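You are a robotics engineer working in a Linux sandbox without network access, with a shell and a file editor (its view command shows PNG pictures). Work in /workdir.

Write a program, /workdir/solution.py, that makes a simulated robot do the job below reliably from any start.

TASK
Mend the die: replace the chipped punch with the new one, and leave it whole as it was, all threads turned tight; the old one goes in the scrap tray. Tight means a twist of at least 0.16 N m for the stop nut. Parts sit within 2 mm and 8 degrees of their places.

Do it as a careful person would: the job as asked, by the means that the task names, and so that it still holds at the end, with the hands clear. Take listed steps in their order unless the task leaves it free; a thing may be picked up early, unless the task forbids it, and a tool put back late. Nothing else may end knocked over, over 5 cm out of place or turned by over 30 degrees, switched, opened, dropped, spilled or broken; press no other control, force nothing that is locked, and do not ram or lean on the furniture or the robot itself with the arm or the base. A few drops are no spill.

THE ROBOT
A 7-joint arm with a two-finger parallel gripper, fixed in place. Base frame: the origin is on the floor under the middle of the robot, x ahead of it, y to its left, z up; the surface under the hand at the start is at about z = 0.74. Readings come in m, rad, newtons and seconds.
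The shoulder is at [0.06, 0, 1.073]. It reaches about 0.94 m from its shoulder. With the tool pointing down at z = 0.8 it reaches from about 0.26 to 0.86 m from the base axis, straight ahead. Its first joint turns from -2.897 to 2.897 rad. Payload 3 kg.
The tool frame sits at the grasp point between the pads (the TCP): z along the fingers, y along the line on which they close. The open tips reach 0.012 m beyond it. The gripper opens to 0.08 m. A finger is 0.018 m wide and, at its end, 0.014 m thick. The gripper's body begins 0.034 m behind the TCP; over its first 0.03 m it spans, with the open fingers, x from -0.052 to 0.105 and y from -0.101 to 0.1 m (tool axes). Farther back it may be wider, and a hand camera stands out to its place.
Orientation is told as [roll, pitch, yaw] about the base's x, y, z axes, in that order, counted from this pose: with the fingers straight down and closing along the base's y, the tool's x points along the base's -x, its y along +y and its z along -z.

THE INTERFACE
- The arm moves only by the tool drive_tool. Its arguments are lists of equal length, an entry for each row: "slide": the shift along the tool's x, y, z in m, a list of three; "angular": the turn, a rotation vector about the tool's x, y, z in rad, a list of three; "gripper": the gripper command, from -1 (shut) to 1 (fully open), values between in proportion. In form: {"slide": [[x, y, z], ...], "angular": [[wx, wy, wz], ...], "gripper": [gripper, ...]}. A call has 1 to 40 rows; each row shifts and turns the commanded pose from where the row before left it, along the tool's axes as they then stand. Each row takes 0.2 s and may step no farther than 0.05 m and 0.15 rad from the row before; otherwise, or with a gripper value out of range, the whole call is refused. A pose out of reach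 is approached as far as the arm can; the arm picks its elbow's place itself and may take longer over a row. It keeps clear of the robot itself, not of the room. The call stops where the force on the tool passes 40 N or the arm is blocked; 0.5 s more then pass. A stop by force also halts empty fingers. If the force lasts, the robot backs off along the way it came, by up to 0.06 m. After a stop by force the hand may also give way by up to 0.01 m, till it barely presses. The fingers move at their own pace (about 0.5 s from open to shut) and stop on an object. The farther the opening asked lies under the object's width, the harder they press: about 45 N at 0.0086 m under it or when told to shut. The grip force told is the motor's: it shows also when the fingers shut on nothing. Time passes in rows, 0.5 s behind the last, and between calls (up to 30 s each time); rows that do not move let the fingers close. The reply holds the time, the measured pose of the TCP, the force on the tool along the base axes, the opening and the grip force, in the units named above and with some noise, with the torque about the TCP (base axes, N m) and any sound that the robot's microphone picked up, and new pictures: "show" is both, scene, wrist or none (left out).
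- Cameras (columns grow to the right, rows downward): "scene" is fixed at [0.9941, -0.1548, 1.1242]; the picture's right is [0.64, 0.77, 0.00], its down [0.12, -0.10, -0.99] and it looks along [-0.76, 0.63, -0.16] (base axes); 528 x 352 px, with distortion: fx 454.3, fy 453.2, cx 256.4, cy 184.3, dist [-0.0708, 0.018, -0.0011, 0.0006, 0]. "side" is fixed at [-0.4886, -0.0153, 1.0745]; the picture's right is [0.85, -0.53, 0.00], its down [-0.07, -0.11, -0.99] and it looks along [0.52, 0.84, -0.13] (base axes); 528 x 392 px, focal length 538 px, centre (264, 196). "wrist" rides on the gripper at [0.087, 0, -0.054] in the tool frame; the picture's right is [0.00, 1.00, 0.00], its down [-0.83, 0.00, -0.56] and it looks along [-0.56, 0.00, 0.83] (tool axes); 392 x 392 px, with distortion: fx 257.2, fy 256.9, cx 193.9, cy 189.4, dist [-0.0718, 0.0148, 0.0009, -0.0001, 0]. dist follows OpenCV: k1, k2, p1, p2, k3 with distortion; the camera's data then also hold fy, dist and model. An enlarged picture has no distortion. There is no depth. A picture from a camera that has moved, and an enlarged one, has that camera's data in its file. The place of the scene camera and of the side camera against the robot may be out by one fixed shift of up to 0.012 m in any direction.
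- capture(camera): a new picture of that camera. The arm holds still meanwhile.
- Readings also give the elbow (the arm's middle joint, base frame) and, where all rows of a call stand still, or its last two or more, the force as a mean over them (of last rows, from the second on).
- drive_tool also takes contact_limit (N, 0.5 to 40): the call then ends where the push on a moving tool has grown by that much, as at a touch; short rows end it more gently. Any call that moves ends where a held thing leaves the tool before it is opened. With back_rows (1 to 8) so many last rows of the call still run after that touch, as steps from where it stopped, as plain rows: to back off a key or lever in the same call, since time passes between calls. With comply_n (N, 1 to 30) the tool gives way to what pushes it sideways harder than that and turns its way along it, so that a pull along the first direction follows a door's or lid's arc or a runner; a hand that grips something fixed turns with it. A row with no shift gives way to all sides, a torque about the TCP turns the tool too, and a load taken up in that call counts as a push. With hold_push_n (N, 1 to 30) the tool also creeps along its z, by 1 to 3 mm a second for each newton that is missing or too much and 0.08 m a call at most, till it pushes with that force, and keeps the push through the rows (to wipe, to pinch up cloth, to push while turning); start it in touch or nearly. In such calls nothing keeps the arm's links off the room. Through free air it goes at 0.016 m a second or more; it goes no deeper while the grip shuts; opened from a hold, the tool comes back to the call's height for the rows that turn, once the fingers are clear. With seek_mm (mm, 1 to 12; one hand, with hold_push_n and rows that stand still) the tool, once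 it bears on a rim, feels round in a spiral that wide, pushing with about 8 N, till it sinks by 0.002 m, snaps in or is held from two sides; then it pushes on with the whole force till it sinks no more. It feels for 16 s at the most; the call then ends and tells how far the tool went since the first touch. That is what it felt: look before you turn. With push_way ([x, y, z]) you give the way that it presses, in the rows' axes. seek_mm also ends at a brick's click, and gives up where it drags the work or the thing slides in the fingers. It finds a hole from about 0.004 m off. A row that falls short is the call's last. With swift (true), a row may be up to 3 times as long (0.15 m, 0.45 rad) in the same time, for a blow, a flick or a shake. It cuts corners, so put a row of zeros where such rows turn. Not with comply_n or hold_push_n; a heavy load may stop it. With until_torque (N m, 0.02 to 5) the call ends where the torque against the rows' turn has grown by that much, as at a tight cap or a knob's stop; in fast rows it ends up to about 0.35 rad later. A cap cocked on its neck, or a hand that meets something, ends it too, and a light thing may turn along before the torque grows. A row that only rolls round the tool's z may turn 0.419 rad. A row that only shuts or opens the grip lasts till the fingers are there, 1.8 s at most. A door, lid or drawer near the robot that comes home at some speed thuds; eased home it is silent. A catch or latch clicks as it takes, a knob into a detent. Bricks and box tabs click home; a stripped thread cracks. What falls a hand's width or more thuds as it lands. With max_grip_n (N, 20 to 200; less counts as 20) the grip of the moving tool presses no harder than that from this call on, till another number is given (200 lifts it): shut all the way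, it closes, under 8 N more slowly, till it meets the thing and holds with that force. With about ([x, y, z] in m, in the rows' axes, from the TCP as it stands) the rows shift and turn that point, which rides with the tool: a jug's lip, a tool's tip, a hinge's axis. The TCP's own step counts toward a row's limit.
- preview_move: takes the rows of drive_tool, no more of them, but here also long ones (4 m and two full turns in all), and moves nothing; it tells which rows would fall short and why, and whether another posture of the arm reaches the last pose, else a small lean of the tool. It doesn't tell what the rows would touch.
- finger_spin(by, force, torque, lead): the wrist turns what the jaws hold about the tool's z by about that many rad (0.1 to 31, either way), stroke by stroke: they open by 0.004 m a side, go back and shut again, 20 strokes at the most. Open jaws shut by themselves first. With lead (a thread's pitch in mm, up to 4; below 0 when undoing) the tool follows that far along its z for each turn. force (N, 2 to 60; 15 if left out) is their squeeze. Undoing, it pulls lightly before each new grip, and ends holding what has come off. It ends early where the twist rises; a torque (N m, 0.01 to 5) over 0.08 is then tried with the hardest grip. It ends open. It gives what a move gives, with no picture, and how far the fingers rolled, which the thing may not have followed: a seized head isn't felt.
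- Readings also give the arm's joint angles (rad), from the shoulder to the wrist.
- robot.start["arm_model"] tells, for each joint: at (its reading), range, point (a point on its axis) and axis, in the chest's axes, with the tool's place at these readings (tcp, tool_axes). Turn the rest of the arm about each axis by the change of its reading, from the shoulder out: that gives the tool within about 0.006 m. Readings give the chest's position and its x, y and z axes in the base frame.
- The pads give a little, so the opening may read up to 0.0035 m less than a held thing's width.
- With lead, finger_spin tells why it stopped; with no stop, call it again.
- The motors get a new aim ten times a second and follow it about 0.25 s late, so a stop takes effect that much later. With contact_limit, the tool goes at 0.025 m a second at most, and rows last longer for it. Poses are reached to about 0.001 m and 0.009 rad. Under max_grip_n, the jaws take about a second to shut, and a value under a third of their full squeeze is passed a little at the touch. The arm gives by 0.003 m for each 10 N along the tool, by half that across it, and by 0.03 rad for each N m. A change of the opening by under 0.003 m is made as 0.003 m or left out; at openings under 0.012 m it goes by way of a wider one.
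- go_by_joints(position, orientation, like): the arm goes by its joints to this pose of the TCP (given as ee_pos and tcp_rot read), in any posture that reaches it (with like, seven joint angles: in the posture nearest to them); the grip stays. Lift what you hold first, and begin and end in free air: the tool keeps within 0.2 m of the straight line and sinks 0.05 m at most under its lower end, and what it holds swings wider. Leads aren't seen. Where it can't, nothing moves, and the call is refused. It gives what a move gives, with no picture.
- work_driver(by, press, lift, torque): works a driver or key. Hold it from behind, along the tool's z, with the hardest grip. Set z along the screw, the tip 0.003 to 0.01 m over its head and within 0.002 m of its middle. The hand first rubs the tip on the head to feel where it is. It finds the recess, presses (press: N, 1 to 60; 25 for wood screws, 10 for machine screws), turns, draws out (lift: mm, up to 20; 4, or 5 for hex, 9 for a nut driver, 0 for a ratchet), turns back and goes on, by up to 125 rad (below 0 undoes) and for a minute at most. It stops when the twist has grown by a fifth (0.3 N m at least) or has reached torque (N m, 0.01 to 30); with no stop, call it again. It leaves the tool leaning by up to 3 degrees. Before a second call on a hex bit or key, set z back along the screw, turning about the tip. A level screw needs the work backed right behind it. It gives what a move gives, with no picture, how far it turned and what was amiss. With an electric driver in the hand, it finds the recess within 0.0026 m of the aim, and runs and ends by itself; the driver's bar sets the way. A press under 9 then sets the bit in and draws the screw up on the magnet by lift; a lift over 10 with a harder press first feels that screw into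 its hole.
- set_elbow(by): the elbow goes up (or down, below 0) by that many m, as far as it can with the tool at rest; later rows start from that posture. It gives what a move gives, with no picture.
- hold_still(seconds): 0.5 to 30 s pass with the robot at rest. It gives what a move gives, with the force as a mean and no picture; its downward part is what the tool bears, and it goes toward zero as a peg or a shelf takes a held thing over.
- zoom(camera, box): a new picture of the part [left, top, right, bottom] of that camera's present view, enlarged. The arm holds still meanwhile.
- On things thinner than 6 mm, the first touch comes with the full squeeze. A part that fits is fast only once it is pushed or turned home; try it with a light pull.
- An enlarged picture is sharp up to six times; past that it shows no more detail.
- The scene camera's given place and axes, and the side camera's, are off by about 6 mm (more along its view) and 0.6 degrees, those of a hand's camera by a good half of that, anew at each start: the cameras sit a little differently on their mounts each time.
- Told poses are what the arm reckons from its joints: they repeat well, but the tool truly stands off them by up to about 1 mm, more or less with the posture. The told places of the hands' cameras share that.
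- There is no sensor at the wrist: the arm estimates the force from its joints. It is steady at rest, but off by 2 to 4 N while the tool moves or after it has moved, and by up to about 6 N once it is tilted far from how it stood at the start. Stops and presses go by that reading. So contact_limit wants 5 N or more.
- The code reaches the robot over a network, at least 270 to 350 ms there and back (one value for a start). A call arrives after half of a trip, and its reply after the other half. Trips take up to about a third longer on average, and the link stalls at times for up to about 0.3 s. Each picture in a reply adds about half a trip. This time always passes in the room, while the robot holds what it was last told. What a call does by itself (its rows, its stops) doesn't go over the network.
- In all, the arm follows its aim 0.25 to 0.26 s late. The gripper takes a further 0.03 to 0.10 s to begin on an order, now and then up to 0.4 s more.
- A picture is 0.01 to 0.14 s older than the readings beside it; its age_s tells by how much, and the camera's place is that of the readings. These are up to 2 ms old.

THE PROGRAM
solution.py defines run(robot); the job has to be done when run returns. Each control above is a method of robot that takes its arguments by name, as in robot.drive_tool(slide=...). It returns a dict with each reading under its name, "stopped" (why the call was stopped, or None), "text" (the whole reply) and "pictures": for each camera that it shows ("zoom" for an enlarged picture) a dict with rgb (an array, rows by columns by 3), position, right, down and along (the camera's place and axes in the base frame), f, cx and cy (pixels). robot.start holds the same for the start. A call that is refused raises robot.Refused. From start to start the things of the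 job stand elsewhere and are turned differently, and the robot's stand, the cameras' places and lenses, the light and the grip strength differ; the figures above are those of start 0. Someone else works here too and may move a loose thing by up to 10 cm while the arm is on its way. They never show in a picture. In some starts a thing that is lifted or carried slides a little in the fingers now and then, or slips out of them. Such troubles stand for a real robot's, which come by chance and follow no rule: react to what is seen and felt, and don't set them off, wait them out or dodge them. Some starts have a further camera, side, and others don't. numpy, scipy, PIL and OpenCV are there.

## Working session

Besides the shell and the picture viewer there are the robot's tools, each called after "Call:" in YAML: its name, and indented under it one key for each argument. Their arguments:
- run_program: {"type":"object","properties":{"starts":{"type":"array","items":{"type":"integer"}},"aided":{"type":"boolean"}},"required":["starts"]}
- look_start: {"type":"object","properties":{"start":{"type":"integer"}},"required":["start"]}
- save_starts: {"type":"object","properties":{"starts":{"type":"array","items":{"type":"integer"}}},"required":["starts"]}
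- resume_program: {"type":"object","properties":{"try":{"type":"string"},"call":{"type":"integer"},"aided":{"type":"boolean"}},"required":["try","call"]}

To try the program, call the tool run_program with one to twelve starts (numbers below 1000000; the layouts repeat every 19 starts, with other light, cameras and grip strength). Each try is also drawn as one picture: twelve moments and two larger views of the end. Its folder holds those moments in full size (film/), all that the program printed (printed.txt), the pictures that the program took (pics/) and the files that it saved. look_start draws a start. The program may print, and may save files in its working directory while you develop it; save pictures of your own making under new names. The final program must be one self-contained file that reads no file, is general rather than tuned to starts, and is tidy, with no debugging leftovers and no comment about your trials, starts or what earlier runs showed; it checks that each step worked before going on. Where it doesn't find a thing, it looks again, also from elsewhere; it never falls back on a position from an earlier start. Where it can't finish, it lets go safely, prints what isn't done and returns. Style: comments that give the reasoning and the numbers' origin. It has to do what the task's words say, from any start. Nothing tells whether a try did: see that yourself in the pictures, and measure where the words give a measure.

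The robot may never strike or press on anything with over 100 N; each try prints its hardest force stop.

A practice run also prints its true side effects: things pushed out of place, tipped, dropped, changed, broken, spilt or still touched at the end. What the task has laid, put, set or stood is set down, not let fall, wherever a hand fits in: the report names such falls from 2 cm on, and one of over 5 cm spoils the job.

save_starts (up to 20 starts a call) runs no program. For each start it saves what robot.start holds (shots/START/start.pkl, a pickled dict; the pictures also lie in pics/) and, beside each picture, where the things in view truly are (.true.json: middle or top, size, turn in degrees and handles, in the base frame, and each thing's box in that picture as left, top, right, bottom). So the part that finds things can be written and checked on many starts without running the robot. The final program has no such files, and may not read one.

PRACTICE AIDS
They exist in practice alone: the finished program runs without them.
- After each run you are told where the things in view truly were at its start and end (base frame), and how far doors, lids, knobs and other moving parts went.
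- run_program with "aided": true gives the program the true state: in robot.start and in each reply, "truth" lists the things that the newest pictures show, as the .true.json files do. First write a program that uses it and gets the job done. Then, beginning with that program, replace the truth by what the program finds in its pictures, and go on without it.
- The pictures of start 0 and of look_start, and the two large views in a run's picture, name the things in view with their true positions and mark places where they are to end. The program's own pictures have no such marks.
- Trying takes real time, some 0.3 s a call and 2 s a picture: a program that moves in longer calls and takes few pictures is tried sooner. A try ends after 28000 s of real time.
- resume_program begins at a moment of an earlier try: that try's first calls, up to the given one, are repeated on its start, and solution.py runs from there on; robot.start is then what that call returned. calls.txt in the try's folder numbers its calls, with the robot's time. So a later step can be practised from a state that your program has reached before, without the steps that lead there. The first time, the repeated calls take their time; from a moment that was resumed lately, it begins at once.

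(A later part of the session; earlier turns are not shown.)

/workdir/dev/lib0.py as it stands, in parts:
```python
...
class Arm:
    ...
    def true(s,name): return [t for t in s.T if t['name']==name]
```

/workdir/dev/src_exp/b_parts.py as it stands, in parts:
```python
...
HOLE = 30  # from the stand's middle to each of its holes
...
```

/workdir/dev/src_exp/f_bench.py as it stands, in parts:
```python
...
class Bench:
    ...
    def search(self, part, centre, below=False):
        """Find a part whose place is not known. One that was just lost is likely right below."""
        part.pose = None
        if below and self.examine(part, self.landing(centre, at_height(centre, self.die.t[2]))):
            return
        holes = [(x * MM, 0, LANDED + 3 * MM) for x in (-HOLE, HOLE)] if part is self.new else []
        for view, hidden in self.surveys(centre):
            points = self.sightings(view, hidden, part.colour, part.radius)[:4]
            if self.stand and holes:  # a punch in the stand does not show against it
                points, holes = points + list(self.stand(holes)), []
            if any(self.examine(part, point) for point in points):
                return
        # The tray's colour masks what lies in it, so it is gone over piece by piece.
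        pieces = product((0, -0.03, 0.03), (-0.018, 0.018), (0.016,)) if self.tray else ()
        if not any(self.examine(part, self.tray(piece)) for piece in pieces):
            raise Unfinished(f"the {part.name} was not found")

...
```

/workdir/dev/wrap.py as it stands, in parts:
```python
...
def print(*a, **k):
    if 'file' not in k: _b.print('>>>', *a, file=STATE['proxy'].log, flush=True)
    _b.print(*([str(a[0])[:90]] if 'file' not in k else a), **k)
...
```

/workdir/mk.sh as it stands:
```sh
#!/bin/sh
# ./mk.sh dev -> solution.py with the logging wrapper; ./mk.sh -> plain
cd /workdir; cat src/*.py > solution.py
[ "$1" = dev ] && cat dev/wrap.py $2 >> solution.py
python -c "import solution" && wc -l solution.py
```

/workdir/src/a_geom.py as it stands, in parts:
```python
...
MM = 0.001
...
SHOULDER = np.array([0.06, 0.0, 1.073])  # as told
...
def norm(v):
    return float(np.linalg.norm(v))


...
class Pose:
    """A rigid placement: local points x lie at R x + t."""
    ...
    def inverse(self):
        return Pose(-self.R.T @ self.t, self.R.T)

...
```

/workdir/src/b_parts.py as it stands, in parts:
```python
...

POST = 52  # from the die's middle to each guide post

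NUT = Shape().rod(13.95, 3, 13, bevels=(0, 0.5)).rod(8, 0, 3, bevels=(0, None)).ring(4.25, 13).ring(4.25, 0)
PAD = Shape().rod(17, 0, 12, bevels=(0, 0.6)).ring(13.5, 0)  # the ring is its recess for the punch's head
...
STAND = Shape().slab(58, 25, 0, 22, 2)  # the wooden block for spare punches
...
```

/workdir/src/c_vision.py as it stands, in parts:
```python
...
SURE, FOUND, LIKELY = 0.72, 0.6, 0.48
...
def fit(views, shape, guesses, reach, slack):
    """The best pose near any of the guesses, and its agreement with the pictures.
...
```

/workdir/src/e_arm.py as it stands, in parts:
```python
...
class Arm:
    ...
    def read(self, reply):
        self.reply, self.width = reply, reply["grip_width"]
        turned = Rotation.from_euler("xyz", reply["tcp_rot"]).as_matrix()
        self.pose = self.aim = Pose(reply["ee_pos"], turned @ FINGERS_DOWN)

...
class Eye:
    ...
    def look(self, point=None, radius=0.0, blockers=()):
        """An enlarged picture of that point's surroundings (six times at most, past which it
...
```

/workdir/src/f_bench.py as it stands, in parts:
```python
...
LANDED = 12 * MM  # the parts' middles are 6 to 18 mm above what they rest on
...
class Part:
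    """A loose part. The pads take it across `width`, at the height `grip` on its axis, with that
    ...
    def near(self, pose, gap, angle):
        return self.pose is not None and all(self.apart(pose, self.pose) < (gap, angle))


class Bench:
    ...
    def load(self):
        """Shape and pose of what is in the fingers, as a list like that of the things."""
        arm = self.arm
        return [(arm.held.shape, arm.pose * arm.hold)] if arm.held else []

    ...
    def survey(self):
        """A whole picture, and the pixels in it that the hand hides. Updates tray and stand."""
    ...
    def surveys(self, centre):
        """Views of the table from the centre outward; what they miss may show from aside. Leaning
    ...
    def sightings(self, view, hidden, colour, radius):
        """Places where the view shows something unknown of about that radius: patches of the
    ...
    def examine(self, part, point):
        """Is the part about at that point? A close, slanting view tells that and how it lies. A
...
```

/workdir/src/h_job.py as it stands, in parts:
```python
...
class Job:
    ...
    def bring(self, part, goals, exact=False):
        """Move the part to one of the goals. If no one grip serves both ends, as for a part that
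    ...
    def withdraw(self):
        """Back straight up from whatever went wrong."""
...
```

```bash
cd /workdir && cat dev/src_026/e_arm.py dev/src_026/f_bench.py
```

```text
# ---------------------------------------------------------------- the arm and its camera

FINGERS_DOWN = np.diag([-1.0, 1.0, -1.0])  # the tool's axes at roll, pitch and yaw 0
TRAVEL = 0.925  # the longest part hangs 37 mm under the TCP and then clears the die by 24 mm


class Trouble(Exception):
    """A step did not go as planned; it may be tried again after a new look."""


def pointing_down(heading, lean=0.0):
    """Tool axes. With the heading along the arm, the camera is on the robot's side; a positive
    lean swings the fingers toward the camera's side."""
    return turn_z(heading) @ FINGERS_DOWN @ turn([0, lean, 0])


def in_reach(tool):
    """From the arm model: the wrist lies 0.207 m behind the TCP and 0.088 m aside, and the arm
    stretches to 0.719 m. The last joint's range bounds the heading."""
    axis = tool.R[:, 2]
    wrist = tool.t - 0.207 * axis - SHOULDER
    stretch = np.hypot(norm(np.cross(wrist, axis)) - 0.088, wrist @ axis)
    return 0.25 < stretch < 0.711 and abs(wrap(tool.heading - azimuth(tool.t) - 0.8)) < 2.45


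class Arm:
    """Moves between absolute poses. Rows go on from the pose last commanded, so that is tracked."""

    def __init__(self, robot):
        self.robot = robot
        self.opening = robot.start["grip_width"]
        self.held = self.hold = None  # the part in the fingers, and its pose in the tool frame
        self.read(robot.start)

    def read(self, reply):
        self.reply, self.width = reply, reply["grip_width"]
        turned = Rotation.from_euler("xyz", reply["tcp_rot"]).as_matrix()
        self.pose = self.aim = Pose(reply["ee_pos"], turned @ FINGERS_DOWN)

    def path(self, goal, step, turn_step):
        """Poses on the straight way, turning in the direction that the last joint has room for."""
        start = self.aim
        spin = wrap(goal.heading - start.heading)
        last = self.reply["joint angles"][6] + wrap(azimuth(goal.t) - azimuth(start.t)) - spin
        spin += 2 * np.pi * round((last + 0.785) / (2 * np.pi))  # -0.785 is the middle of its range
        swing = turn_vector(start.R.T @ turn_z(-spin) @ goal.R)
        n = int(max(norm(goal.t - start.t) / step, (abs(spin) + norm(swing)) / turn_step)) + 1
        return [Pose(start.t + s * (goal.t - start.t), turn_z(s * spin) @ start.R @ turn(s * swing))
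                for s in np.arange(n + 1) / n]

    def rows(self, poses):
        steps = [a.inverse() * b for a, b in zip(poses, poses[1:])]
        return {"slide": [step.t.tolist() for step in steps],
                "angular": [turn_vector(step.R).tolist() for step in steps],
                "gripper": [float(np.clip(self.opening / 0.04 - 1, -1, 1))] * len(steps)}

    def can_go(self, goal):
        return "would fall short" not in self.robot.preview_move(**self.rows(self.path(goal, 0.1, 0.3)))

    def gets_to(self, goal):
        """Is the straight way there open, if need be after taking the plain posture?"""
        if self.can_go(goal):
            return True
        self.unwind(azimuth(goal.t))
        return self.can_go(goal)

    def drive(self, poses, **options):
        """Go through the poses, 40 rows a call. Returns why the move stopped, or None."""
        for i in range(0, len(poses) - 1, 40):
            self.read(self.robot.drive_tool(**self.rows(poses[i:i + 41]), **options))
            if self.reply["stopped"]:
                return self.reply["stopped"]
            aim = poses[min(i + 40, len(poses) - 1)]
            off = np.r_[self.pose.t - aim.t, turn_vector(self.pose.R @ aim.R.T)]
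            if norm(off[:3]) > 6 * MM or norm(off[3:]) > 0.06:
                raise Trouble("the arm fell short of its aim")
            # Most of what is left is friction in the joints, which differs with every move.
            # Correcting a third of it each time removes only what persists.
            self.aim = aim.nudged(off / 3)
        return None

    def go(self, goal, step=0.03, turn_step=0.13):
        """A straight move through free air, with a last row to settle."""
        stop = self.drive(self.path(goal, step, turn_step) + [goal])
        if stop:
            raise Trouble(stop)

    def rise(self, z, step=0.025):
        if self.aim.t[2] < z - 2 * MM:
            self.go(Pose(at_height(self.aim.t, z), self.aim.R), step)

    def travel(self, goal, down=True):
        """Up, across above everything on the table, and down."""
        self.rise(TRAVEL)
        over = Pose(at_height(goal.t, max(goal.t[2], TRAVEL)), goal.R)
        if not self.gets_to(over):
            raise Trouble("the arm can't get there")
        self.go(over)
        if down and goal.t[2] < TRAVEL:
            self.go(goal, 0.02)

    def lower(self, goal, step=2 * MM, limit=6):
        """Go slowly, till a touch. The force reading wanders by 4 N, so 6 N is the lightest."""
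        stop = self.drive(self.path(goal, step, 0.05) + [goal], contact_limit=limit)
        if stop and "force" not in stop:
            raise Trouble(stop)
        return bool(stop)

    def grip(self, opening, force=200):
        self.opening = opening
        self.drive([self.aim] * 3, max_grip_n=force)

    def unwind(self, bearing):
        """Take the plain posture toward that bearing: from it, a straight way neither stretches
        the arm nor winds a joint to its end. For a wide swing the arm first folds upright, so as
        not to sweep the stand's mast. Radius and height are those of these joint angles."""
        folded = (0.063, 1.524, (-0.75, 0, 1.3, 0, 2.59, 0))
        plain = (0.496, 1.146, (-0.2, 0, 2.1, 0, 1.24, 0))
        self.rise(TRAVEL)
        here = azimuth(self.pose.t)
        if self.aim.t[2] < TRAVEL + 0.06:  # a move by joints may sag by 0.05 m
            self.go(self.aim.shifted(turn_z(here) @ [-0.04, 0, 0.06]))
        way = [(here, folded), (bearing, folded)] if abs(bearing - here) > 1.2 else []
        for angle, (radius, z, joints) in way + [(bearing, plain)]:
            angle = float(np.clip(angle, -2.8, 2.8))
            place = at_height(SHOULDER + radius * turn_z(angle)[:, 0], z)
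            with suppress(self.robot.Refused):
                self.read(self.robot.go_by_joints(position=place.tolist(), orientation=[0, 0, angle],
                                                  like=[angle, *joints]))


class Eye:
    """The hand camera."""

    def __init__(self, robot, arm):
        self.robot, self.arm = robot, arm
        self.lens = View(robot.start["pictures"]["wrist"])
        self.told = arm.pose.inverse() * self.lens.told
        self.mount, self.grey = Pose(), None

    def look(self, point=None, radius=0.0, blockers=()):
        """An enlarged picture of that point's surroundings (six times at most, past which it
        shows no more), or else the whole picture."""
        size, box = self.lens.size, [0, 0, *self.lens.size]
        if point is not None:
            q = (self.arm.pose * self.told * self.mount).inverse()(point)
            half = np.clip(radius * self.lens.f / max(q[2], 0.02), size[0] / 12, size[0] / 2)
            middle = np.clip(self.lens.centre + self.lens.f * q[:2] / max(q[2], 0.02), half, size - half)
            box = [*(middle - half), *(middle + half)]
        picture = self.robot.zoom(camera="wrist", box=[int(v) for v in box])["pictures"]["zoom"]
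        fingers = (jaws(round(self.arm.width / MM)), self.arm.pose)
        view = View(picture, self.mount, [fingers, *blockers], None if point is None else self.grey)
        self.grey = view.grey
        return view

    def stance(self, point, distance, heading, slant):
        """The tool pose from which the camera looks at the point, so far off the vertical."""
        sight = self.told.R[:, 2]
        R = pointing_down(heading, np.arccos(sight[2]) - slant)
        return Pose(point - R @ (self.told.t + distance * sight), R)


# ---------------------------------------------------------------- the bench: what is where

HOVER = 0.045 * UP  # from here the camera sees a part whole, just ahead of the fingertips
LANDED = 12 * MM  # the parts' middles are 6 to 18 mm above what they rest on
DIE_FOUND = 0.65  # agreement for the whole die: a wrong heading still matches many of its edges


class Unfinished(Exception):
    """The job can't be carried on."""


class Part:
    """A loose part. The pads take it across `width`, at the height `grip` on its axis, with that
    point `depth` beyond the TCP. `home` is its place on the die (x, z); all of these are in mm.
    Bare steel has no colour that would tell it from the table."""

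    def __init__(self, name, shape, colour, home, width, grip, depth):
        self.name, self.shape, self.colour = name, shape, colour
        self.home = Pose([home[0] * MM, 0, home[1] * MM])
        self.width, self.grip, self.depth = width * MM, grip * MM, depth * MM
        self.opening = self.width + 12 * MM  # 6 mm a side is clear of the part and of the posts
        self.round, self.disc = shape is not PLATE, shape in (NUT, PAD)
        self.turns = [Pose(R=turn_z(a)) for a in circle(24 if self.round else 1)]  # that leave it alike
        # On its side a punch rests on its head and its tip: 5 mm of difference over 22 mm.
        self.lying = np.arctan2(22, 5) if shape is PUNCH else np.pi / 2
        self.middle = (shape.points.min(0) + shape.points.max(0)) / 2
        self.radius = float(np.linalg.norm(shape.points - self.middle, axis=1).max())
        self.pose = None  # None while it is held or lost

    def hold(self, lean, depth, spin, aside):
        """The part's pose in the tool frame, for a hand that leans so far from its axis."""
        R = pointing_down(spin, lean).T
        return Pose([aside, 0, depth] - R @ [0, 0, self.grip], R)

    def apart(self, a, b):
        """Distance and angle between two poses of the part."""
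        off = a.inverse() * b
        askew = 0 if self.round else abs(off.heading)
        return np.array([norm(off(self.middle) - self.middle), max(off.tilt, askew)])

    def near(self, pose, gap, angle):
        return self.pose is not None and all(self.apart(pose, self.pose) < (gap, angle))


class Bench:
    """Finds the things on the table and keeps track of them."""

    def __init__(self, robot, arm, eye):
        self.robot, self.arm, self.eye = robot, arm, eye
        self.die = self.card = self.tray = self.stand = None
        # Each depth leaves the fingertips, 12 mm beyond the TCP, 1.5 to 3 mm above what is below.
        self.nuts = [Part("left nut", NUT, BRASS, (-POST, 101), 28, 8, 5.5),
                     Part("right nut", NUT, BRASS, (POST, 101), 28, 8, 5.5)]
        self.plate = Part("shank plate", PLATE, BLACK, (0, 90), 20, 24, 1)
        self.pad = Part("backing pad", PAD, ORANGE, (0, 78), 34, 6, 8)
        self.old = Part("chipped punch", PUNCH, RUST, (0, 46), 26, 29, 8)
        self.new = Part("new punch", PUNCH, None, (0, 46), 26, 29, 8)
        self.parts = [*self.nuts, self.plate, self.pad, self.old, self.new]

    def seat(self, part):
        return self.die * part.home

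    def scrapped(self, part):
        """Is the part's middle within the tray's inner walls?"""
        return all(np.abs(self.tray.inverse()(part.pose(part.middle))) < (0.052, 0.042, 0.03))

    def things(self, but=None):
        """Shape and pose of all that is known to be on the table."""
        pairs = [(FRAME, self.die), self.card or (None, None), (TRAY, self.tray), (STAND, self.stand)]
        pairs += [(part.shape, part.pose) for part in self.parts if part is not but]
        return [pair for pair in pairs if pair[1] is not None]

    def load(self):
        """Shape and pose of what is in the fingers, as a list like that of the things."""
        arm = self.arm
        return [(arm.held.shape, arm.pose * arm.hold)] if arm.held else []

    def gap(self, shape, pose, but=None):
        """The least distance from the shape to anything on the table."""
        gaps = [1.0]
        for other, where in self.things(but):
            relative = where.inverse() * pose
            gaps.append(other.distance(relative(shape.points[::3])).min())
            if len(other.points) and gaps[-1] < 0.05:
                gaps.append(shape.distance(relative.inverse()(other.points[::2])).min())
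        return min(gaps)

    def view_from(self, point, distance, stances):
        """Bring the camera to look at the point, from the first of the stances (the side, as a
        heading from the arm's own, and the slant) that the arm can manage. False if there is none."""
        for side, slant in stances:
            tool = self.eye.stance(point, distance, azimuth(point) + side, slant)
            if in_reach(tool) and self.gap(hand(80), tool) > 0.015 and self.arm.gets_to(tool):
                self.arm.rise(TRAVEL)
                if not self.arm.held:
                    self.arm.opening = 0.08  # wide open, the fingers hide the least
                self.arm.travel(tool)
                return True
        return False

    # ---- the die

    def find_die(self):
        for guess in self.die_guesses():
            self.view_from(guess([0, 0, 0.06]), 0.36, [(0, 0.6), (0, 0.9)])
            for _, rough in spot_die(self.eye.look())[:3]:
                view = self.eye.look(rough([0, 0, 0.06]), 0.14)
                guesses = [rough * Pose(R=turn_z(a)) for a in np.arange(-0.3, 0.31, 0.06)]
                pose, score = fit([view], WHOLE, guesses, (0.02, 0.02, 0), (0.01, 0.01, 0.01, 0.02, 0.02, 0.06))
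                upright = Pose(at_height(pose.t, TABLE), turn_z(pose.heading))
                if score > DIE_FOUND and self.measure_die(upright):
                    return
        raise Unfinished("the die was not found")

    def die_guesses(self):
        """Where the cameras show it at the start, and then the table's sectors one by one."""
        guesses = [guess for picture in self.robot.start["pictures"].values() for guess in spot_die(View(picture))]
        tried = []
        for _, pose in sorted(guesses, key=lambda guess: -guess[0]):
            if len(tried) < 4 and all(norm(pose.t - place) > 0.1 for place in tried):
                tried.append(pose.t)
                yield pose
        for bearing in (0, 0.55, 1.1, 1.65, -0.55, -1.1, -1.65):
            yield Pose(at_height(SHOULDER + 0.7 * turn_z(bearing)[:, 0], TABLE))

    def measure_die(self, rough):
        """Close views from all round give the die to a few tenths of a millimetre, and the
        camera's error on its mount with it. The flat view is the one that fixes heights."""
        cameras, seen = [], []
        for stance in ((-1.2, 0.6), (0, 1.0), (0, 0.6), (1.6, 0.6), (3.1, 0.6)):
            if self.view_from(rough([0, 0, 0.1]), 0.17, [stance]):
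                view = self.eye.look(rough([0, 0, 0.08]), 0.1)
                pose, score = fit([view], WHOLE, [rough], (0.014, 0.014, 0.01), [0.01] * 3 + [0.03] * 3)
                if score > DIE_FOUND:
                    cameras.append(view.camera)
                    seen.append(pose)
        if len(seen) < 3:
            return False
        error, self.die = calibrate(cameras, seen)
        self.eye.mount *= error
        for part in self.parts[:-1]:
            part.pose = self.seat(part)
        return True

    def sight_die(self):
        """The arm's reckoning errs by a millimetre, differently in each posture. Returns the shift
        from the die's known pose to where it appears from the present one."""
        view = self.eye.look(self.die([0, 0, 0.08]), 0.085, self.things()[1:] + self.load())
        pose, score = fit([view], FRAME, [self.die], (3 * MM, 3 * MM, 0), (2 * MM, 2 * MM, MM, 0.003, 0.003, 0.01))
        if score < FOUND:
            raise Trouble("the die is not seen")
        return pose * self.die.inverse()

    # ---- the loose things

    def survey(self):
        """A whole picture, and the pixels in it that the hand hides. Updates tray and stand."""
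        view = self.eye.look(blockers=self.load())
        hidden = view.covered(view.blockers, 5)
        self.card = self.card or spot_card(view, self.die, hidden | view.covered(self.things(), 3))
        behind = hidden | view.covered([self.card] if self.card else [])
        self.tray = spot_block(view, TRAY, ORANGE, self.die.t[2], behind) or self.tray
        self.stand = spot_block(view, STAND, WOOD, self.die.t[2], behind) or self.stand
        return view, hidden

    def surveys(self, centre):
        """Views of the table from the centre outward; what they miss may show from aside. Leaning
        the hand outward (side 3.1) lets the camera look straight down at full reach."""
        shifts = sorted(product((0, 0.25, -0.25, 0.5, -0.5), (0, -0.2)), key=norm)
        looks = [(shift, [(side, 0) for side in (3.1, 2.4, 1.6, 0)]) for shift in shifts]
        looks[4:4] = [((0, 0), [(side, 0.5)]) for side in (0, 3.1, 1.6, -1.5)]
        for shift, stances in looks:
            if self.view_from(at_height(centre + self.die.R[:, :2] @ shift, self.die.t[2]), 0.38, stances):
                yield self.survey()

    def find_tray(self, centre):
        self.tray = None
        for _ in self.surveys(centre):
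            if self.tray:
                return
        raise Unfinished("the scrap tray was not found")

    def landing(self, start, end):
        """Where on the way from start to end a part's middle could be: just above the first
        thing that the way meets."""
        way = np.linspace(start, end, 200)
        hit = np.any([shape.distance(pose.inverse()(way)) == 0 for shape, pose in self.things()], axis=0)
        level = way[hit.argmax() if hit.any() else -1, 2] + LANDED
        return way[np.abs(way[:, 2] - level).argmin()]

    def sightings(self, view, hidden, colour, radius):
        """Places where the view shows something unknown of about that radius: patches of the
        colour or, with none, crisp edges that no known thing explains."""
        level, things = self.die.t[2], self.things()
        size = 0.55 * radius * view.scale(view.on_plane(view.size / 2, level)[0])
        if colour is None:
            # Tray and stand may be unknown yet, or only partly in the picture.
            vivid = cv2.dilate(np.uint8(view.coloured(VIVID)), np.ones((7, 7), np.uint8)) > 0
            pixels = peaks(outlined(view, hidden | vivid | view.covered(things, 3), size), size, 0.1)
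        else:
            if colour is not BLACK:  # it would stand out even on top of the die
                things = [(shape, pose) for shape, pose in things if shape not in (FRAME, PLATE, PUNCH)]
            pixels = peaks(blurred(view.coloured(colour) & ~(hidden | view.covered(things, 3)), size), size, 0.12)
        return [self.landing(view.camera.t, view.on_plane(pixel, level)[0]) for pixel in pixels]

    def search(self, part, centre, below=False):
        """Find a part whose place is not known. One that was just lost is likely right below."""
        part.pose = None
        if below and self.examine(part, self.landing(centre, at_height(centre, self.die.t[2]))):
            return
        for view, hidden in self.surveys(centre):
            points = self.sightings(view, hidden, part.colour, part.radius)
            if any(self.examine(part, point) for point in points[:4]):
                return
        # The tray's colour masks what lies in it, so it is gone over piece by piece.
        pieces = product((0, -0.03, 0.03), (-0.018, 0.018), (0.016,)) if self.tray else ()
        if not any(self.examine(part, self.tray(piece)) for piece in pieces):
            raise Unfinished(f"the {part.name} was not found")

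    def examine(self, part, point):
        """Is the part about at that point? A close, slanting view tells that and how it lies. A
        tipped or ill-fitting pose may be mimicked by clutter, so two views have to agree on it."""
        around, seen = point + grid(0.02, 0.02, 0, step=0.02), []

        def blocked(stance):
            camera = (self.eye.stance(point, 0.22, azimuth(point) + stance[0], stance[1]) * self.eye.told).t
            return sum(shape.hides(pose.inverse()(around), pose.inverse()(camera)).sum()
                       for shape, pose in self.things())

        sides = (0, 1.6, 3.1, -1.5, 0.8, 2.4, -0.8)
        stances = [(side, slant) for slant in (0.4, -0.35, 0.75, 0.15) for side in sides]
        reached = (stance for stance in sorted(stances, key=blocked) if self.view_from(point, 0.22, [stance]))
        for _ in islice(reached, 4):
            pose, score = self.any_pose(part, point)
            if score > LIKELY:
                confirmed = any(all(part.apart(pose, other) < (4 * MM, 0.2)) for other in seen)
                if confirmed or (score > SURE and pose.tilt < 0.1):
                    part.pose = levelled(pose, 0.1)
                    if not part.near(self.seat(part), 0.03, 0.3):
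                        next(self.surveys(pose.t), None)  # to know what stands around it
                    return True
                seen.append(pose)
                point = at_height(pose(part.middle), point[2])
            elif not seen:
                break
        return False

    def any_pose(self, part, point):
        """The best fit of the part near that point: standing, upside down or on its side; failing
        those, leaning on something. The plate is taken to have kept its way round."""
        view = self.eye.look(point, part.radius + 0.028, self.things())
        headings = self.die.heading + (circle(24) if part.round else wrap(circle(24), np.pi)[:12])
        level, fits = point[2] - LANDED, [(0, None, 0)]
        rise = 2 * MM if level < self.die.t[2] + 2 * MM else 8 * MM  # the table's level is known
        for tilts in ((0,), (np.pi,), (part.lying,), (0.4, 0.9, 2.2, 2.7)) if part.round else ((0,),):
            if len(tilts) > 1 and max(score for _, _, score in fits) > SURE:
                break
            guesses = [resting(part.shape, point, level, tilt, heading) for tilt in tilts
                       for heading in (headings[:1] if part.round and tilt in (0, np.pi) else headings)]
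            if tilts == (0,) and norm(point - self.seat(part).t) < 0.05:
                guesses.append(self.seat(part))
            pose, score = fit([view], part.shape, guesses, (0.022, 0.022, 0), (0.005, 0.005, rise, 0.1, 0.1, 0.1))
            if self.at_rest(part, pose):
                # A disc upside down shows an upright one's edges and one ring more, so it wins a
                # near tie. Such a nut also passes for an upright one that is sunk by its boss.
                sunk = max(0, -self.height(part, pose)) / MM
                fits.append((score + 0.08 * (part.disc and pose.tilt > 3) - 0.04 * sunk, pose, score))
        return max(fits, key=lambda entry: entry[0])[1:]

    def height(self, part, pose):
        """Of the part's lowest point, above the table."""
        return pose(part.shape.points)[:, 2].min() - self.die.t[2]

    def at_rest(self, part, pose):
        """Could the part stay so? It has to be steady on the table, or to touch something else."""
        if all(np.abs(self.die.inverse()(pose(part.middle))) < (0.04, 0.025, 0.058)):
            return False  # that is the brass ring under the punch, which looks like a nut
        height = self.height(part, pose)
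        steady = height < 5 * MM and min(abs(pose.tilt - tilt) for tilt in (0, part.lying, np.pi)) < 0.1
        return height > -5 * MM and (steady or self.gap(part.shape, pose, but=part) < 3 * MM)

    def see(self, part, reach):
        """Measure the part's pose anew. It is lost unless within reach of where it was thought."""
        view = self.eye.look(part.pose(part.middle), 1.1 * part.radius + reach, self.things(but=part))
        slack = (0.005, 0.005, 0.002, 0.05, 0.05, 0.1)
        pose, score = fit([view], part.shape, [part.pose], (reach, reach, 0), slack)
        part.pose = levelled(pose, 0.035) if score > (FOUND if part.colour else LIKELY) else None
        if part.pose is None:
            raise Trouble("it is not where it should be")
```

```bash
cd /workdir && cat dev/src_026/h_job.py; cat dev/wrap.py; cat dev/drop.py; cat dev/flip.py
```

```text
# ---------------------------------------------------------------- the job

PITCH = 1.25  # mm a turn: 8.7 mm of thread in the seven turns that a nut takes
THREAD_START = 7.2 * MM  # how far above its seat a loose nut rests on its stud
TIGHT = 0.16  # N m, as the task asks
FIRM = 40  # N of grip for carrying: nearly all there is, but it closes gently on the part


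class Job:
    def __init__(self, robot):
        self.robot = robot
        self.arm = Arm(robot)
        self.eye = Eye(robot, self.arm)
        self.bench = Bench(robot, self.arm, self.eye)
        self.planner = Planner(self.bench)

    def steps(self):
        """Name, method and arguments of each step. The die is built up as its card shows."""
        bench = self.bench
        steps = [("find the die, the tray and the new punch", self.survey, ())]
        above = (*bench.nuts, bench.plate, bench.pad)
        steps += [(f"take off the {part.name}", self.park, (part,)) for part in above]
        steps += [("put the chipped punch in the scrap tray", self.scrap, (bench.old,))]
        steps += [(f"fit the {part.name}", self.seat, (part,)) for part in (bench.new, bench.pad, bench.plate)]
        steps += [(f"screw the {nut.name} tight", self.screw_on, (nut,)) for nut in bench.nuts]
        return steps + [("check the tray", self.inspect_tray, ()), ("check the die", self.inspect_die, ())]

    def survey(self):
        bench = self.bench
        if bench.die is None:
            bench.find_die()
        bench.search(bench.new, bench.die([0, 0.03, 0]))
        if bench.tray is None:
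            bench.find_tray(bench.die([0, 0.03, 0]))

    def park(self, part):
        self.bring(part, lambda: self.planner.free_spots(part))

    def scrap(self, part):
        self.bring(part, lambda: self.planner.in_tray(part))

    def seat(self, part, above=0.0):
        self.bring(part, lambda: [(0, self.bench.seat(part).shifted(above * UP))], exact=True)

    # ---- moving a part

    def bring(self, part, goals, exact=False):
        """Move the part to one of the goals. If no one grip serves both ends, as for a part that
        lies on its side, it goes by way of a free spot and is gripped anew."""
        arm, bench = self.arm, self.bench
        ways = [goals, *self.planner.stopovers(part)]
        last_seen, tries = arm.pose.t, 0
        for _ in range(12):
            try:
                if not arm.held:
                    if part.pose is None:
                        bench.search(part, last_seen, below=True)
                    if part is bench.old and bench.scrapped(part):
                        return
                    self.take(part, ways, exact)
                    tries = 0
                # A grip that has failed twice, or that is askew for a seat, is given up.
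                tries += 1
                if self.put(part, ways, exact, tries > 2):
                    return
            except Trouble as trouble:
                print(f"{part.name}: {trouble}")
                last_seen = arm.pose.t
                if arm.reply["stopped"] and "left the tool" not in arm.reply["stopped"]:
                    self.planner.bumps.append(arm.pose)
                self.withdraw()
        raise Unfinished(f"the {part.name} would not go to its place")

    def take(self, part, ways, exact):
        """Pick the part up, with a grip that serves the first of the ways that it can."""
        arm, bench = self.arm, self.bench
        seated = part.near(bench.seat(part), 12 * MM, 0.1)
        grasps = (self.planner.grasp(part, way(), seated or exact and way is ways[0]) for way in ways)
        tool, expected = next(filter(None, grasps), None), part.pose
        if tool is None:
            part.pose = None  # a new look may show that it lies otherwise
            raise Trouble("there is no room to grip it")
        arm.rise(TRAVEL)
        arm.opening = part.opening
        arm.travel(tool.shifted(HOVER))
        bench.see(part, 0.015)
        if not part.near(expected, 4 * MM, 0.15):
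            raise Trouble("it has shifted")
        if arm.lower(part.pose * expected.inverse() * tool, 4 * MM, 10):
            raise Trouble("the fingers touched something on the way down")
        if seated and part in bench.nuts:
            self.unscrew(part)
        else:
            arm.grip(0, FIRM)
        arm.held, arm.hold, part.pose = part, arm.pose.inverse() * part.pose, None
        self.see_hold()
        arm.rise(arm.aim.t[2] + 0.03, 5 * MM)  # slowly while it may still be in a bore or on posts
        arm.rise(TRAVEL)

    def holding(self):
        """The pads give by up to 3.5 mm; any other opening means that the grip is not on the part."""
        return self.arm.held and -4.5 * MM < self.arm.width - self.arm.held.width < 2.5 * MM

    def see_hold(self):
        """Measure how the part sits in the fingers, as it may have slid."""
        arm, part = self.arm, self.arm.held
        if not self.holding():
            raise Trouble("it is not in the fingers")
        pose = arm.pose * arm.hold
        view = self.eye.look(pose(part.middle), 1.1 * part.radius + 0.01, self.bench.things())
        pose, score = fit([view], part.shape, [pose], (0, 0, 8 * MM), (MM, MM, 3 * MM, 0.05, 0.05, 0.05))
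        if score > FOUND:
            arm.hold = arm.pose.inverse() * pose

    def put(self, part, ways, exact, give_up):
        """Set the held part down. Returns whether it is seen at its goal."""
        arm, bench = self.arm, self.bench
        self.see_hold()
        askew = exact and (Pose(R=FINGERS_DOWN) * arm.hold).tilt > 0.12
        for way in ways[1:] if give_up or askew else ways:
            plan = self.planner.place(part, way(), arm.hold)
            if plan:
                break
        else:
            raise Unfinished(f"there is no room to set the {part.name} down")
        tool, goal = plan
        exact &= way is ways[0]
        arm.travel(tool, down=False)
        if not exact:
            self.check_spot(part, goal)
        arm.go(tool.shifted(0.03 * UP), 0.02)  # the deepest seat is 24 mm
        self.see_hold()
        if exact:
            goal = bench.sight_die() * goal
        tool = goal * arm.hold.inverse()
        arm.go(tool.shifted(0.028 * UP))
        touched = arm.lower(tool.shifted(-0.008 * UP))  # the touch ends it, so nothing is let fall
        if exact and arm.pose.t[2] - tool.t[2] > 2 * MM:
            self.feel_in(tool)
        short = arm.pose.t[2] - tool.t[2]
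        if not touched or short > (2 * MM if exact else 6 * MM):
            raise Trouble(f"it stopped {short / MM:.1f} mm above its place")
        self.release()
        arm.go(arm.aim.shifted(HOVER), 0.01)
        part.pose = goal
        bench.see(part, 0.008)
        return way is ways[0] and (not exact or part.near(goal, 2 * MM, 0.1))

    def check_spot(self, part, goal):
        """Things may have been moved since they were last seen: look before going down."""
        bench, tray = self.bench, self.bench.tray
        if norm(goal.t - tray.t) < 0.06:
            view = self.eye.look(tray.t, 0.1, [(FRAME, bench.die), *bench.load()])
            pose, score = fit([view], TRAY, [tray], (0.008, 0.008, 0), (0.01, 0.01, 0, 0, 0, 0.05))
            if score < FOUND or norm(pose.t - tray.t) > 0.008:
                bench.find_tray(tray.t)
                raise Trouble("the tray has been moved")
            return
        view, hidden = bench.survey()
        spots = [spot for colour in (None, VIVID) for spot in bench.sightings(view, hidden, colour, 0.02)]
        if spots and part.shape.distance(goal.inverse()(spots)).min() < 0.035:
            self.planner.shunned.append(goal.t)
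            raise Trouble("the spot for it is not bare")

    def feel_in(self, tool):
        """The part bears on the rim of its seat: feel round for the way in."""
        self.arm.drive([self.arm.aim] * 3, hold_push_n=10, seek_mm=4)

    def release(self):
        arm, part = self.arm, self.arm.held
        part.pose, arm.held = arm.pose * arm.hold, None
        arm.grip(part.opening)

    def withdraw(self):
        """Back straight up from whatever went wrong."""
        arm = self.arm
        if arm.held and not self.holding():
            part, arm.held = arm.held, None
            arm.grip(part.opening)
        arm.rise(min(arm.aim.t[2] + 0.03, TRAVEL), 5 * MM)
        arm.rise(TRAVEL)

    # ---- threads

    def onto_nut(self, nut):
        """Measure how high the nut stands on its stud and bring the open fingers around it."""
        arm = self.arm
        view = self.eye.look(nut.pose(nut.middle), 0.028, self.bench.things(but=nut))
        pose, score = fit([view], NUT, [nut.pose], (0, 0, 8 * MM), (0.3 * MM, 0.3 * MM, 3 * MM, 0, 0, 0))
        nut.pose = pose if score > FOUND else None
        if nut.pose is None:
            raise Trouble("it is not seen on its stud")
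        arm.go(Pose(pose([0, 0, nut.grip + nut.depth]), pointing_down(arm.aim.heading)))

    def spin(self, nut, way, torque):
        """One run of strokes, the longest there is; way is 1 to screw on and -1 to undo. The light
        grip lets the nut find its own way on the thread. Returns why it stopped."""
        arm = self.arm
        arm.read(self.robot.finger_spin(by=31 * way, force=15, torque=torque, lead=PITCH * way))
        arm.opening = nut.opening
        return arm.reply["stopped"]

    def twist(self, angle, rate=0.04):
        """Turn the hand about its axis; clockwise from above is positive."""
        self.arm.go(self.arm.aim * Pose(R=turn_z(angle)), turn_step=rate)

    def unscrew(self, nut):
        """Ends with the nut off its thread and in the fingers."""
        arm = self.arm
        arm.grip(0)  # only the hardest grip breaks a tight nut loose
        self.twist(-0.8)
        for _ in range(8):
            self.spin(nut, -1, 1.0)
            if arm.width < nut.width + 2.5 * MM:  # the strokes end shut only on what has come off
                arm.grip(0, FIRM)
                nut.pose = Pose(arm.pose([0, 0, nut.grip + nut.depth]), nut.pose.R)
                return
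            self.onto_nut(nut)
        raise Unfinished(f"the {nut.name} does not come off")

    def screw_on(self, nut):
        """A nut that will not run down is taken off and started anew."""
        for _ in range(3):
            self.seat(nut, THREAD_START)
            try:
                self.run_down(nut)
                return
            except Trouble as trouble:
                print(f"{nut.name}: {trouble}")
            finally:
                self.arm.grip(nut.opening)
                self.withdraw()
        raise Unfinished(f"the {nut.name} is not tight")

    def run_down(self, nut):
        arm, seat = self.arm, self.bench.seat(nut)
        if arm.lower(Pose(nut.pose([0, 0, nut.grip + nut.depth]), pointing_down(arm.aim.heading)), 4 * MM, 10):
            raise Trouble("the fingers touched something on the way down")
        for _ in range(6):
            stop = self.spin(nut, 1, 0.25)
            self.onto_nut(nut)
            # The spinning stops short of tight, so the last turn is made with the hardest grip.
            # The torque reading is rough; a low one only means that the nut is turned once more.
            if stop and nut.pose.t[2] < seat.t[2] + 2 * MM:
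                held = self.tighten(nut)
                if held >= TIGHT + 0.02:
                    print(f"The {nut.name} is tight: it holds {held:.2f} N m.")
                    return
        raise Trouble("it does not run down to its stop")

    def tighten(self, nut):
        """Turn the nut with the hardest grip till the pads slip, and return the twist that it
        held. The wrist's own friction is read with open fingers and taken off."""
        arm = self.arm

        def torque():
            """The mean over half a radian, since the reading ripples as the joint turns."""
            readings = []
            for _ in range(12):
                self.twist(0.04)
                readings.append(arm.reply["torque"][2])
            return np.mean(readings)

        centre = nut.pose([0, 0, nut.grip + nut.depth])
        arm.go(Pose(centre, pointing_down(azimuth(centre) + 2.6)))  # wound back for the 2.6 rad to come
        self.twist(0.1)
        free = torque()
        arm.grip(0)
        self.twist(1.5)
        loaded = torque()
        arm.grip(nut.opening)
        return loaded - free

    # ---- the end

    def inspect_tray(self):
        """The tray may have been moved since; if the punch is not in it, it is put there again."""
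        bench = self.bench
        bench.find_tray(bench.tray.t)
        with suppress(Trouble):
            if bench.old.pose and bench.view_from(bench.old.pose.t, 0.3, [(0, 0.3), (3.1, 0), (3.1, -0.35)]):
                bench.see(bench.old, 0.015)
        self.scrap(bench.old)

    def inspect_die(self):
        """The plate lies level under both nuts only if punch and pad are home beneath it."""
        bench = self.bench
        bench.view_from(bench.die([0, 0, 0.1]), 0.2, [(0, 0.6), (3.1, 0)])
        shift = bench.sight_die()
        for part in (bench.plate, *bench.nuts):
            part.pose = bench.seat(part)
            bench.see(part, 0.004)
            if not part.near(shift * bench.seat(part), 2 * MM, np.radians(8)):
                raise Unfinished(f"the {part.name} is out of place")

    def carry_out(self, step, arguments):
        """Do one step; after a mishap that it has not dealt with itself, begin it anew."""
        for _ in range(3):
            try:
                return step(*arguments)
            except Trouble as trouble:
                reason = trouble
                self.withdraw()
        raise Unfinished(reason)

    def stand_clear(self):
        """Set down what is still in the fingers, on a free spot or else right below, and lift the
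        hand well above the die."""
        arm = self.arm
        self.withdraw()
        if arm.held:
            with suppress(Trouble, Unfinished):
                self.park(arm.held)
        if arm.held:
            arm.lower(Pose(at_height(arm.aim.t, TABLE), arm.aim.R))
            self.release()
        arm.rise(TRAVEL + 0.06)


def run(robot):
    job = Job(robot)
    steps = job.steps()
    mishaps = (Trouble, Unfinished, robot.Refused)
    try:
        while steps:
            job.carry_out(*steps[0][1:])
            steps.pop(0)
        print("The die is mended.")
    except mishaps as reason:
        print(f"Stopped: {reason}. Not done: {'; '.join(step[0] for step in steps)}.")
    with suppress(*mishaps):
        job.stand_clear()


# ======== development wrapper
import pickle as _pickle, sys as _sys, traceback as _tb
np.set_printoptions(precision=4, suppress=True, linewidth=200)
STATE = {}
class _Proxy:
    def __init__(s, r): s._r = r; s.start = r.start; s.Refused = r.Refused; s.truths = list(r.start.get('truth') or []); s.last = None; s.n = 0; s.log = open('trace.txt', 'w')
    def __getattr__(s, k):
        f = getattr(s._r, k)
        def call(**kw):
            r = f(**kw); s.n += 1
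            if r.get('truth'): s.truths += r['truth']; s.last = r['truth']
            who = [fr.name for fr in _tb.extract_stack()[:-1] if fr.name not in ('<module>', 'run', '_run', 'g', '_logged', 'look', 'drive', 'bring')][-4:]
            if 'ee_pos' in r:
                print(s.n, k, '/'.join(who), {a: b for a, b in kw.items() if a not in ('slide', 'angular', 'gripper')}, 't', r['clock'], r['ee_pos'], r['tcp_rot'], 'F', r['ft_force'], 'M', r['torque'], 'w', r['grip_width'], r['finger_force'], r['stopped'],
                      {a: b for a, b in r.items() if a not in ('clock','ee_pos','tcp_rot','ft_force','torque','grip_width','finger_force','stopped','text','truth','pictures','elbow','joint angles','chest position','chest axes','mean force',"joints allow a turn about the tool's z of",'stops so far')}, file=s.log, flush=True)
            else: print(s.n, k, '/'.join(who), r.get('would fall short', ''), file=s.log, flush=True)
            if k == 'zoom': s.picture = r['pictures']['zoom']
            return r
        return call
_LOG = []
_look = Eye.look
def _logged(self, point=None, radius=0.0, blockers=()):
    v = _look(self, point, radius, blockers)
    names = {id(b): a for a, b in globals().items() if isinstance(b, Shape)}
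    pic = dict(self.robot.picture); pic['rgb'] = cv2.imencode('.png', np.ascontiguousarray(pic['rgb']))[1]
    _LOG.append(dict(n=self.robot.n, tag=_sys._getframe(1).f_code.co_name, pic=pic, p=self.arm.pose.t, R=self.arm.pose.R, w=self.arm.width, mount=(self.mount.t, self.mount.R), grey=v.grey,
                     point=point, radius=radius, truth=self.robot.last, blockers=[(names.get(id(s)), q.t, q.R) for s, q in blockers], fits=[]))
    v.entry = _LOG[-1]
    return v
Eye.look = _logged
_fit = fit
def fit(views, shape, guesses, reach, slack):
    pose, score = _fit(views, shape, guesses, reach, slack)
    names = {id(b): a for a, b in globals().items() if isinstance(b, Shape)}
    for v in views:
        if hasattr(v, 'entry'): v.entry['fits'].append((names.get(id(shape)), pose.t, pose.R, score, guesses[0].t, guesses[0].R))
    if hasattr(views[0], 'entry'):
        d = guesses[0].inverse() * pose
        print('   fit', _sys._getframe(1).f_code.co_name, names.get(id(shape)), f'{score:.2f}', 'at', pose.t, 'moved', np.round((pose.t - guesses[0].t) * 1000, 1), 'tilt', round(np.degrees(pose.tilt), 1), 'turn', np.round(np.degrees(turn_vector(d.R)), 1), file=STATE['proxy'].log, flush=True)
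    return pose, score
_init = Job.__init__
def _keep(self, robot): _init(self, robot); STATE['job'] = self; STATE['proxy'] = robot
Job.__init__ = _keep
import builtins as _b
def print(*a, **k):
    if 'file' not in k: _b.print('>>>', *a, file=STATE['proxy'].log, flush=True)
    _b.print(*([str(a[0])[:90]] if 'file' not in k else a), **k)
_SNAPS = []
def _snap(job, name):
    b, a = job.bench, job.arm
    P = lambda p: p and (p.t.tolist(), p.R.tolist())
    _SNAPS.append(dict(name=name, n=job.robot.n, die=P(b.die), tray=P(b.tray), stand=P(b.stand), card=b.card and ([x.tolist() for x in b.card[0].boxes[0]], P(b.card[1])),
                       parts=[P(p.pose) for p in b.parts], mount=P(job.eye.mount), grey=None if job.eye.grey is None else job.eye.grey.tolist(), opening=a.opening, told=P(job.eye.told),
                       held=b.parts.index(a.held) if a.held else None, hold=P(a.hold)))
    print('--- step', name, file=STATE['proxy'].log, flush=True)
_steps = Job.steps
def _stepped(self):
    def wrapf(name, f):
        def g(*a): _snap(self, name); return f(*a)
        return g
    return [(name, wrapf(name, f), a) for name, f, a in _steps(self)]
Job.steps = _stepped
_run = run
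def run(robot):
    try: _run(_Proxy(robot))
    finally:
        _pickle.dump(_LOG, open('log.pkl', 'wb'))
        b = STATE['job'].bench
        _pickle.dump({k: (v.t, v.R) for k, v in dict(die=b.die, card=b.card and b.card[1], tray=b.tray, stand=b.stand).items() if v}, open('state.pkl', 'wb'))
        _pickle.dump(_SNAPS, open('snaps.pkl', 'wb'))

# ---- practice only: let each part go once above its seat
_rise = Arm.rise
_DROPPED = set()
def _dropping(self, z, step=0.025):
    job = STATE['job']; part = self.held
    if part and _sys._getframe(1).f_code.co_name == 'take' and part.name not in _DROPPED and part is not job.bench.new:
        rng = np.random.default_rng(int(job.robot.start['pictures']['wrist']['rgb'].sum()) + len(_DROPPED))
        _DROPPED.add(part.name); h = rng.uniform(0.02, 0.045)
        _rise(self, self.aim.t[2] + h, 5 * MM)
        self.grip(part.opening)
        raise Trouble(f'DROP from {h / MM:.0f} mm')
    _rise(self, z, step)
Arm.rise = _dropping
_search = Bench.search
def _told(self, part, *a, **k):
    _search(self, part, *a, **k)
    print(f'   {part.name} at', ) if False else None
    print(f'  found {np.round(self.die.inverse()(part.pose.t) / MM)} tilt {np.degrees(part.pose.tilt):.0f}')
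Bench.search = _told
_steps2 = Job.steps
Job.steps = lambda self: _steps2(self)[:6]

# ---- practice only: turn parked discs upside down, then let the job go on
def _flip(job, part):
    pl, keep = job.planner, Planner.stopovers
    Planner.stopovers = lambda self, p: [partial(self.free_spots, p, (np.pi / 2, np.pi / 2 - 0.12, np.pi / 2 - 0.24))]
    take = Job.take
    class Done(Exception): pass
    def _take(self, p, *a):
        if p.pose.tilt > 3: raise Done
        take(self, p, *a)
    Job.take = _take
    try: job.bring(part, lambda: pl.free_spots(part, (np.pi - 0.4, np.pi - 0.7)))
    except Done: print('FLIPPED ' + part.name)
    finally: Planner.stopovers, Job.take = keep, take
_search = Bench.search
def _told(self, part, *a, **k):
    _search(self, part, *a, **k)
    print(f'  found {np.round(self.die.inverse()(part.pose.t) / MM)} tilt {np.degrees(part.pose.tilt):.0f}')
Bench.search = _told
_steps2 = Job.steps
def _with(self):
    s = _steps2(self)
    return s[:7] + [('flip pad', _flip, (self, self.bench.pad))] + s[7:9] + [('flip nut', _flip, (self, self.bench.nuts[0]))] + s[9:]
Job.steps = _with
```

```bash
cd /workdir && python - <<'E'
import re
p='src/b_parts.py'; s=open(p).read()
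s=s.replace("POST = 52  # from the die's middle to each guide post\n","POST = 52  # from the die's middle to each guide post\nHOLE = 30  # from the stand's middle to each of its holes\n")
open(p,'w').write(s)
p='src/f_bench.py'; s=open(p).read()
old='''        for view, hidden in self.surveys(centre):
            points = self.sightings(view, hidden, part.colour, part.radius)
            if any(self.examine(part, point) for point in points[:4]):
                return
'''
new='''        holes = [(x * MM, 0, LANDED + 3 * MM) for x in (-HOLE, HOLE)] if part is self.new else []
        for view, hidden in self.surveys(centre):
            points = self.sightings(view, hidden, part.colour, part.radius)[:4]
            if self.stand and holes:  # a punch in the stand does not show against it
                points, holes = points + list(self.stand(holes)), []
            if any(self.examine(part, point) for point in points):
                return
'''
assert old in s
open(p,'w').write(s.replace(old,new))
E
ls shots | head -30; python - <<'E'
import json,glob
f=sorted(glob.glob('/workdir/shots/0/pics/*.true.json'))
for g in f[:1]: print(g); print(json.dumps(json.load(open(g)))[:3000])
E
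ls runs | tail -5; ls dev
```

```text
0
1
10
11
12
13
14
15
16
17
18
2
3
4
5
6
7
8
9
/workdir/shots/0/pics/000_scene.true.json
{"time_s": 0.0, "things": [{"name": "die ring", "centre": [-0.01, 0.76, 0.769], "size": [0.036, 0.036, 0.022], "yaw": 0.0, "tilt": 0, "foot_top_z": [0.758, 0.78], "box": [275, 222, 287, 230]}, {"name": "die spring", "centre": [-0.062, 0.76, 0.778], "size": [0.025, 0.025, 0.04], "yaw": 0.0, "tilt": 0, "foot_top_z": [0.758, 0.798], "box": [267, 216, 275, 228]}, {"name": "die spring", "centre": [0.042, 0.759, 0.778], "size": [0.025, 0.025, 0.04], "yaw": 0.0, "tilt": 0, "foot_top_z": [0.758, 0.798], "box": [289, 221, 298, 235]}, {"name": "punch plate", "centre": [-0.01, 0.76, 0.803], "size": [0.136, 0.04, 0.01], "yaw": 0.0, "tilt": 0, "foot_top_z": [0.798, 0.808], "box": [262, 210, 301, 222]}, {"name": "punch", "centre": [0.135, 0.714, 0.758], "size": [0.026, 0.025, 0.036], "yaw": -125.0, "tilt": 0, "foot_top_z": [0.74, 0.776], "box": [300, 236, 310, 251]}, {"name": "backing pad", "centre": [-0.01, 0.76, 0.824], "size": [0.034, 0.034, 0.012], "yaw": 0.0, "tilt": 0, "foot_top_z": [0.818, 0.83], "box": [276, 208, 288, 213]}, {"name": "shank plate", "centre": [-0.01, 0.76, 0.847], "size": [0.136, 0.04, 0.034], "yaw": 0.0, "tilt": 0, "foot_top_z": [0.83, 0.863], "box": [262, 196, 301, 212]}, {"name": "stop nut", "centre": [-0.062, 0.76, 0.847], "size": [0.028, 0.028, 0.013], "yaw": 0.0, "tilt": 0, "foot_top_z": [0.841, 0.854], "box": [266, 196, 275, 202]}, {"name": "stop nut", "centre": [0.042, 0.759, 0.847], "size": [0.028, 0.028, 0.013], "yaw": 0.0, "tilt": 0, "foot_top_z": [0.841, 0.854], "box": [289, 202, 299, 207]}, {"name": "chipped punch", "centre": [-0.01, 0.76, 0.804], "size": [0.026, 0.025, 0.036], "yaw": 0.0, "tilt": 0, "foot_top_z": [0.786,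 0.822], "box": [277, 212, 286, 222]}, {"name": "die scrap", "top": [0.325, 0.779, 0.744], "size": [0.104, 0.084], "yaw": 0.0}]}
026_start213
026_start216
026_start225
026_start226
026_start228
dims.py
dimsF.py
drop.py
e1.py
e2.py
e3.py
e4.py
e5.py
e6.py
e7.py
e8.py
e9.py
ends.py
flip.py
grid.py
layouts.pkl
lib0.py
mont.py
ov.py
seq.py
show.py
solution_026.py
src_022
src_026
src_exp
stats.py
t1.py
t10.py
t11.py
t12.py
t13.py
t14.py
t15.py
t16.py
t17.py
t18.py
t19.py
t2.py
t20.py
t21.py
t22.py
t23.py
t24.py
t25.py
t26.py
t27.py
t28.py
t29.py
t3.py
t30.py
t31.py
t4.py
t5.py
t6.py
t7.py
t8.py
t9.py
tr.py
wrap.py
```

```bash
cd /workdir && cat > dev/stow.py <<'E'

# ---- practice only: put the new punch into a hole of the stand, forget it, find it and take it out
def _stow(job):
    b, part = job.bench, job.bench.new
    for _ in b.surveys(b.die([0, 0.03, 0])):
        if b.stand: break
    next(b.surveys(b.stand.t))
    x = min((-HOLE, HOLE), key=lambda x: norm((b.stand([x * MM, 0, 0]) - SHOULDER)[:2]))
    if int(job.robot.start['pictures']['wrist']['rgb'].sum()) % 2 and norm((b.stand([-x * MM, 0, 0]) - SHOULDER)[:2]) < 0.8: x = -x
    print(f'stand {np.round(b.stand.t, 3)} hole {x}')
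    def sight():
        view = job.eye.look(b.stand([0, 0, 0.02]), 0.07, b.load())
        pose, score = fit([view], STAND, [b.stand], (5 * MM, 5 * MM, 0), (3 * MM, 3 * MM, 0, 0, 0, 0.05))
        return pose * b.stand.inverse() if score > LIKELY else Pose()
    b.sight_die = sight
    part.near = lambda pose, gap, angle: Part.near(part, pose, max(gap, 5 * MM), angle)
    try: job.bring(part, lambda: [(0, Pose(b.stand([x * MM, 0, 0]), b.die.R))], exact=True)
    finally: del b.sight_die, part.near
    print(f'STOWED {np.round(b.stand.inverse()(part.pose.t) / MM, 1)}')
    job.withdraw()
    part.pose = b.stand = b.tray = None
def _refound(job):
    n = job.robot.n
    job.survey(); b = job.bench
    print(f'FOUND {np.round(b.stand.inverse()(b.new.pose.t) / MM, 1)} tilt {np.degrees(b.new.pose.tilt):.0f} in {job.robot.n - n} calls')
_steps2 = Job.steps
def _with(self):
    s = _steps2(self)
    return s[:1] + [('stow', _stow, (self,)), ('refind', _refound, (self,)), ('take out', self.park, (self.bench.new,))]
Job.steps = _with
E
./mk.sh dev dev/stow.py
```

```text
1627 solution.py
```

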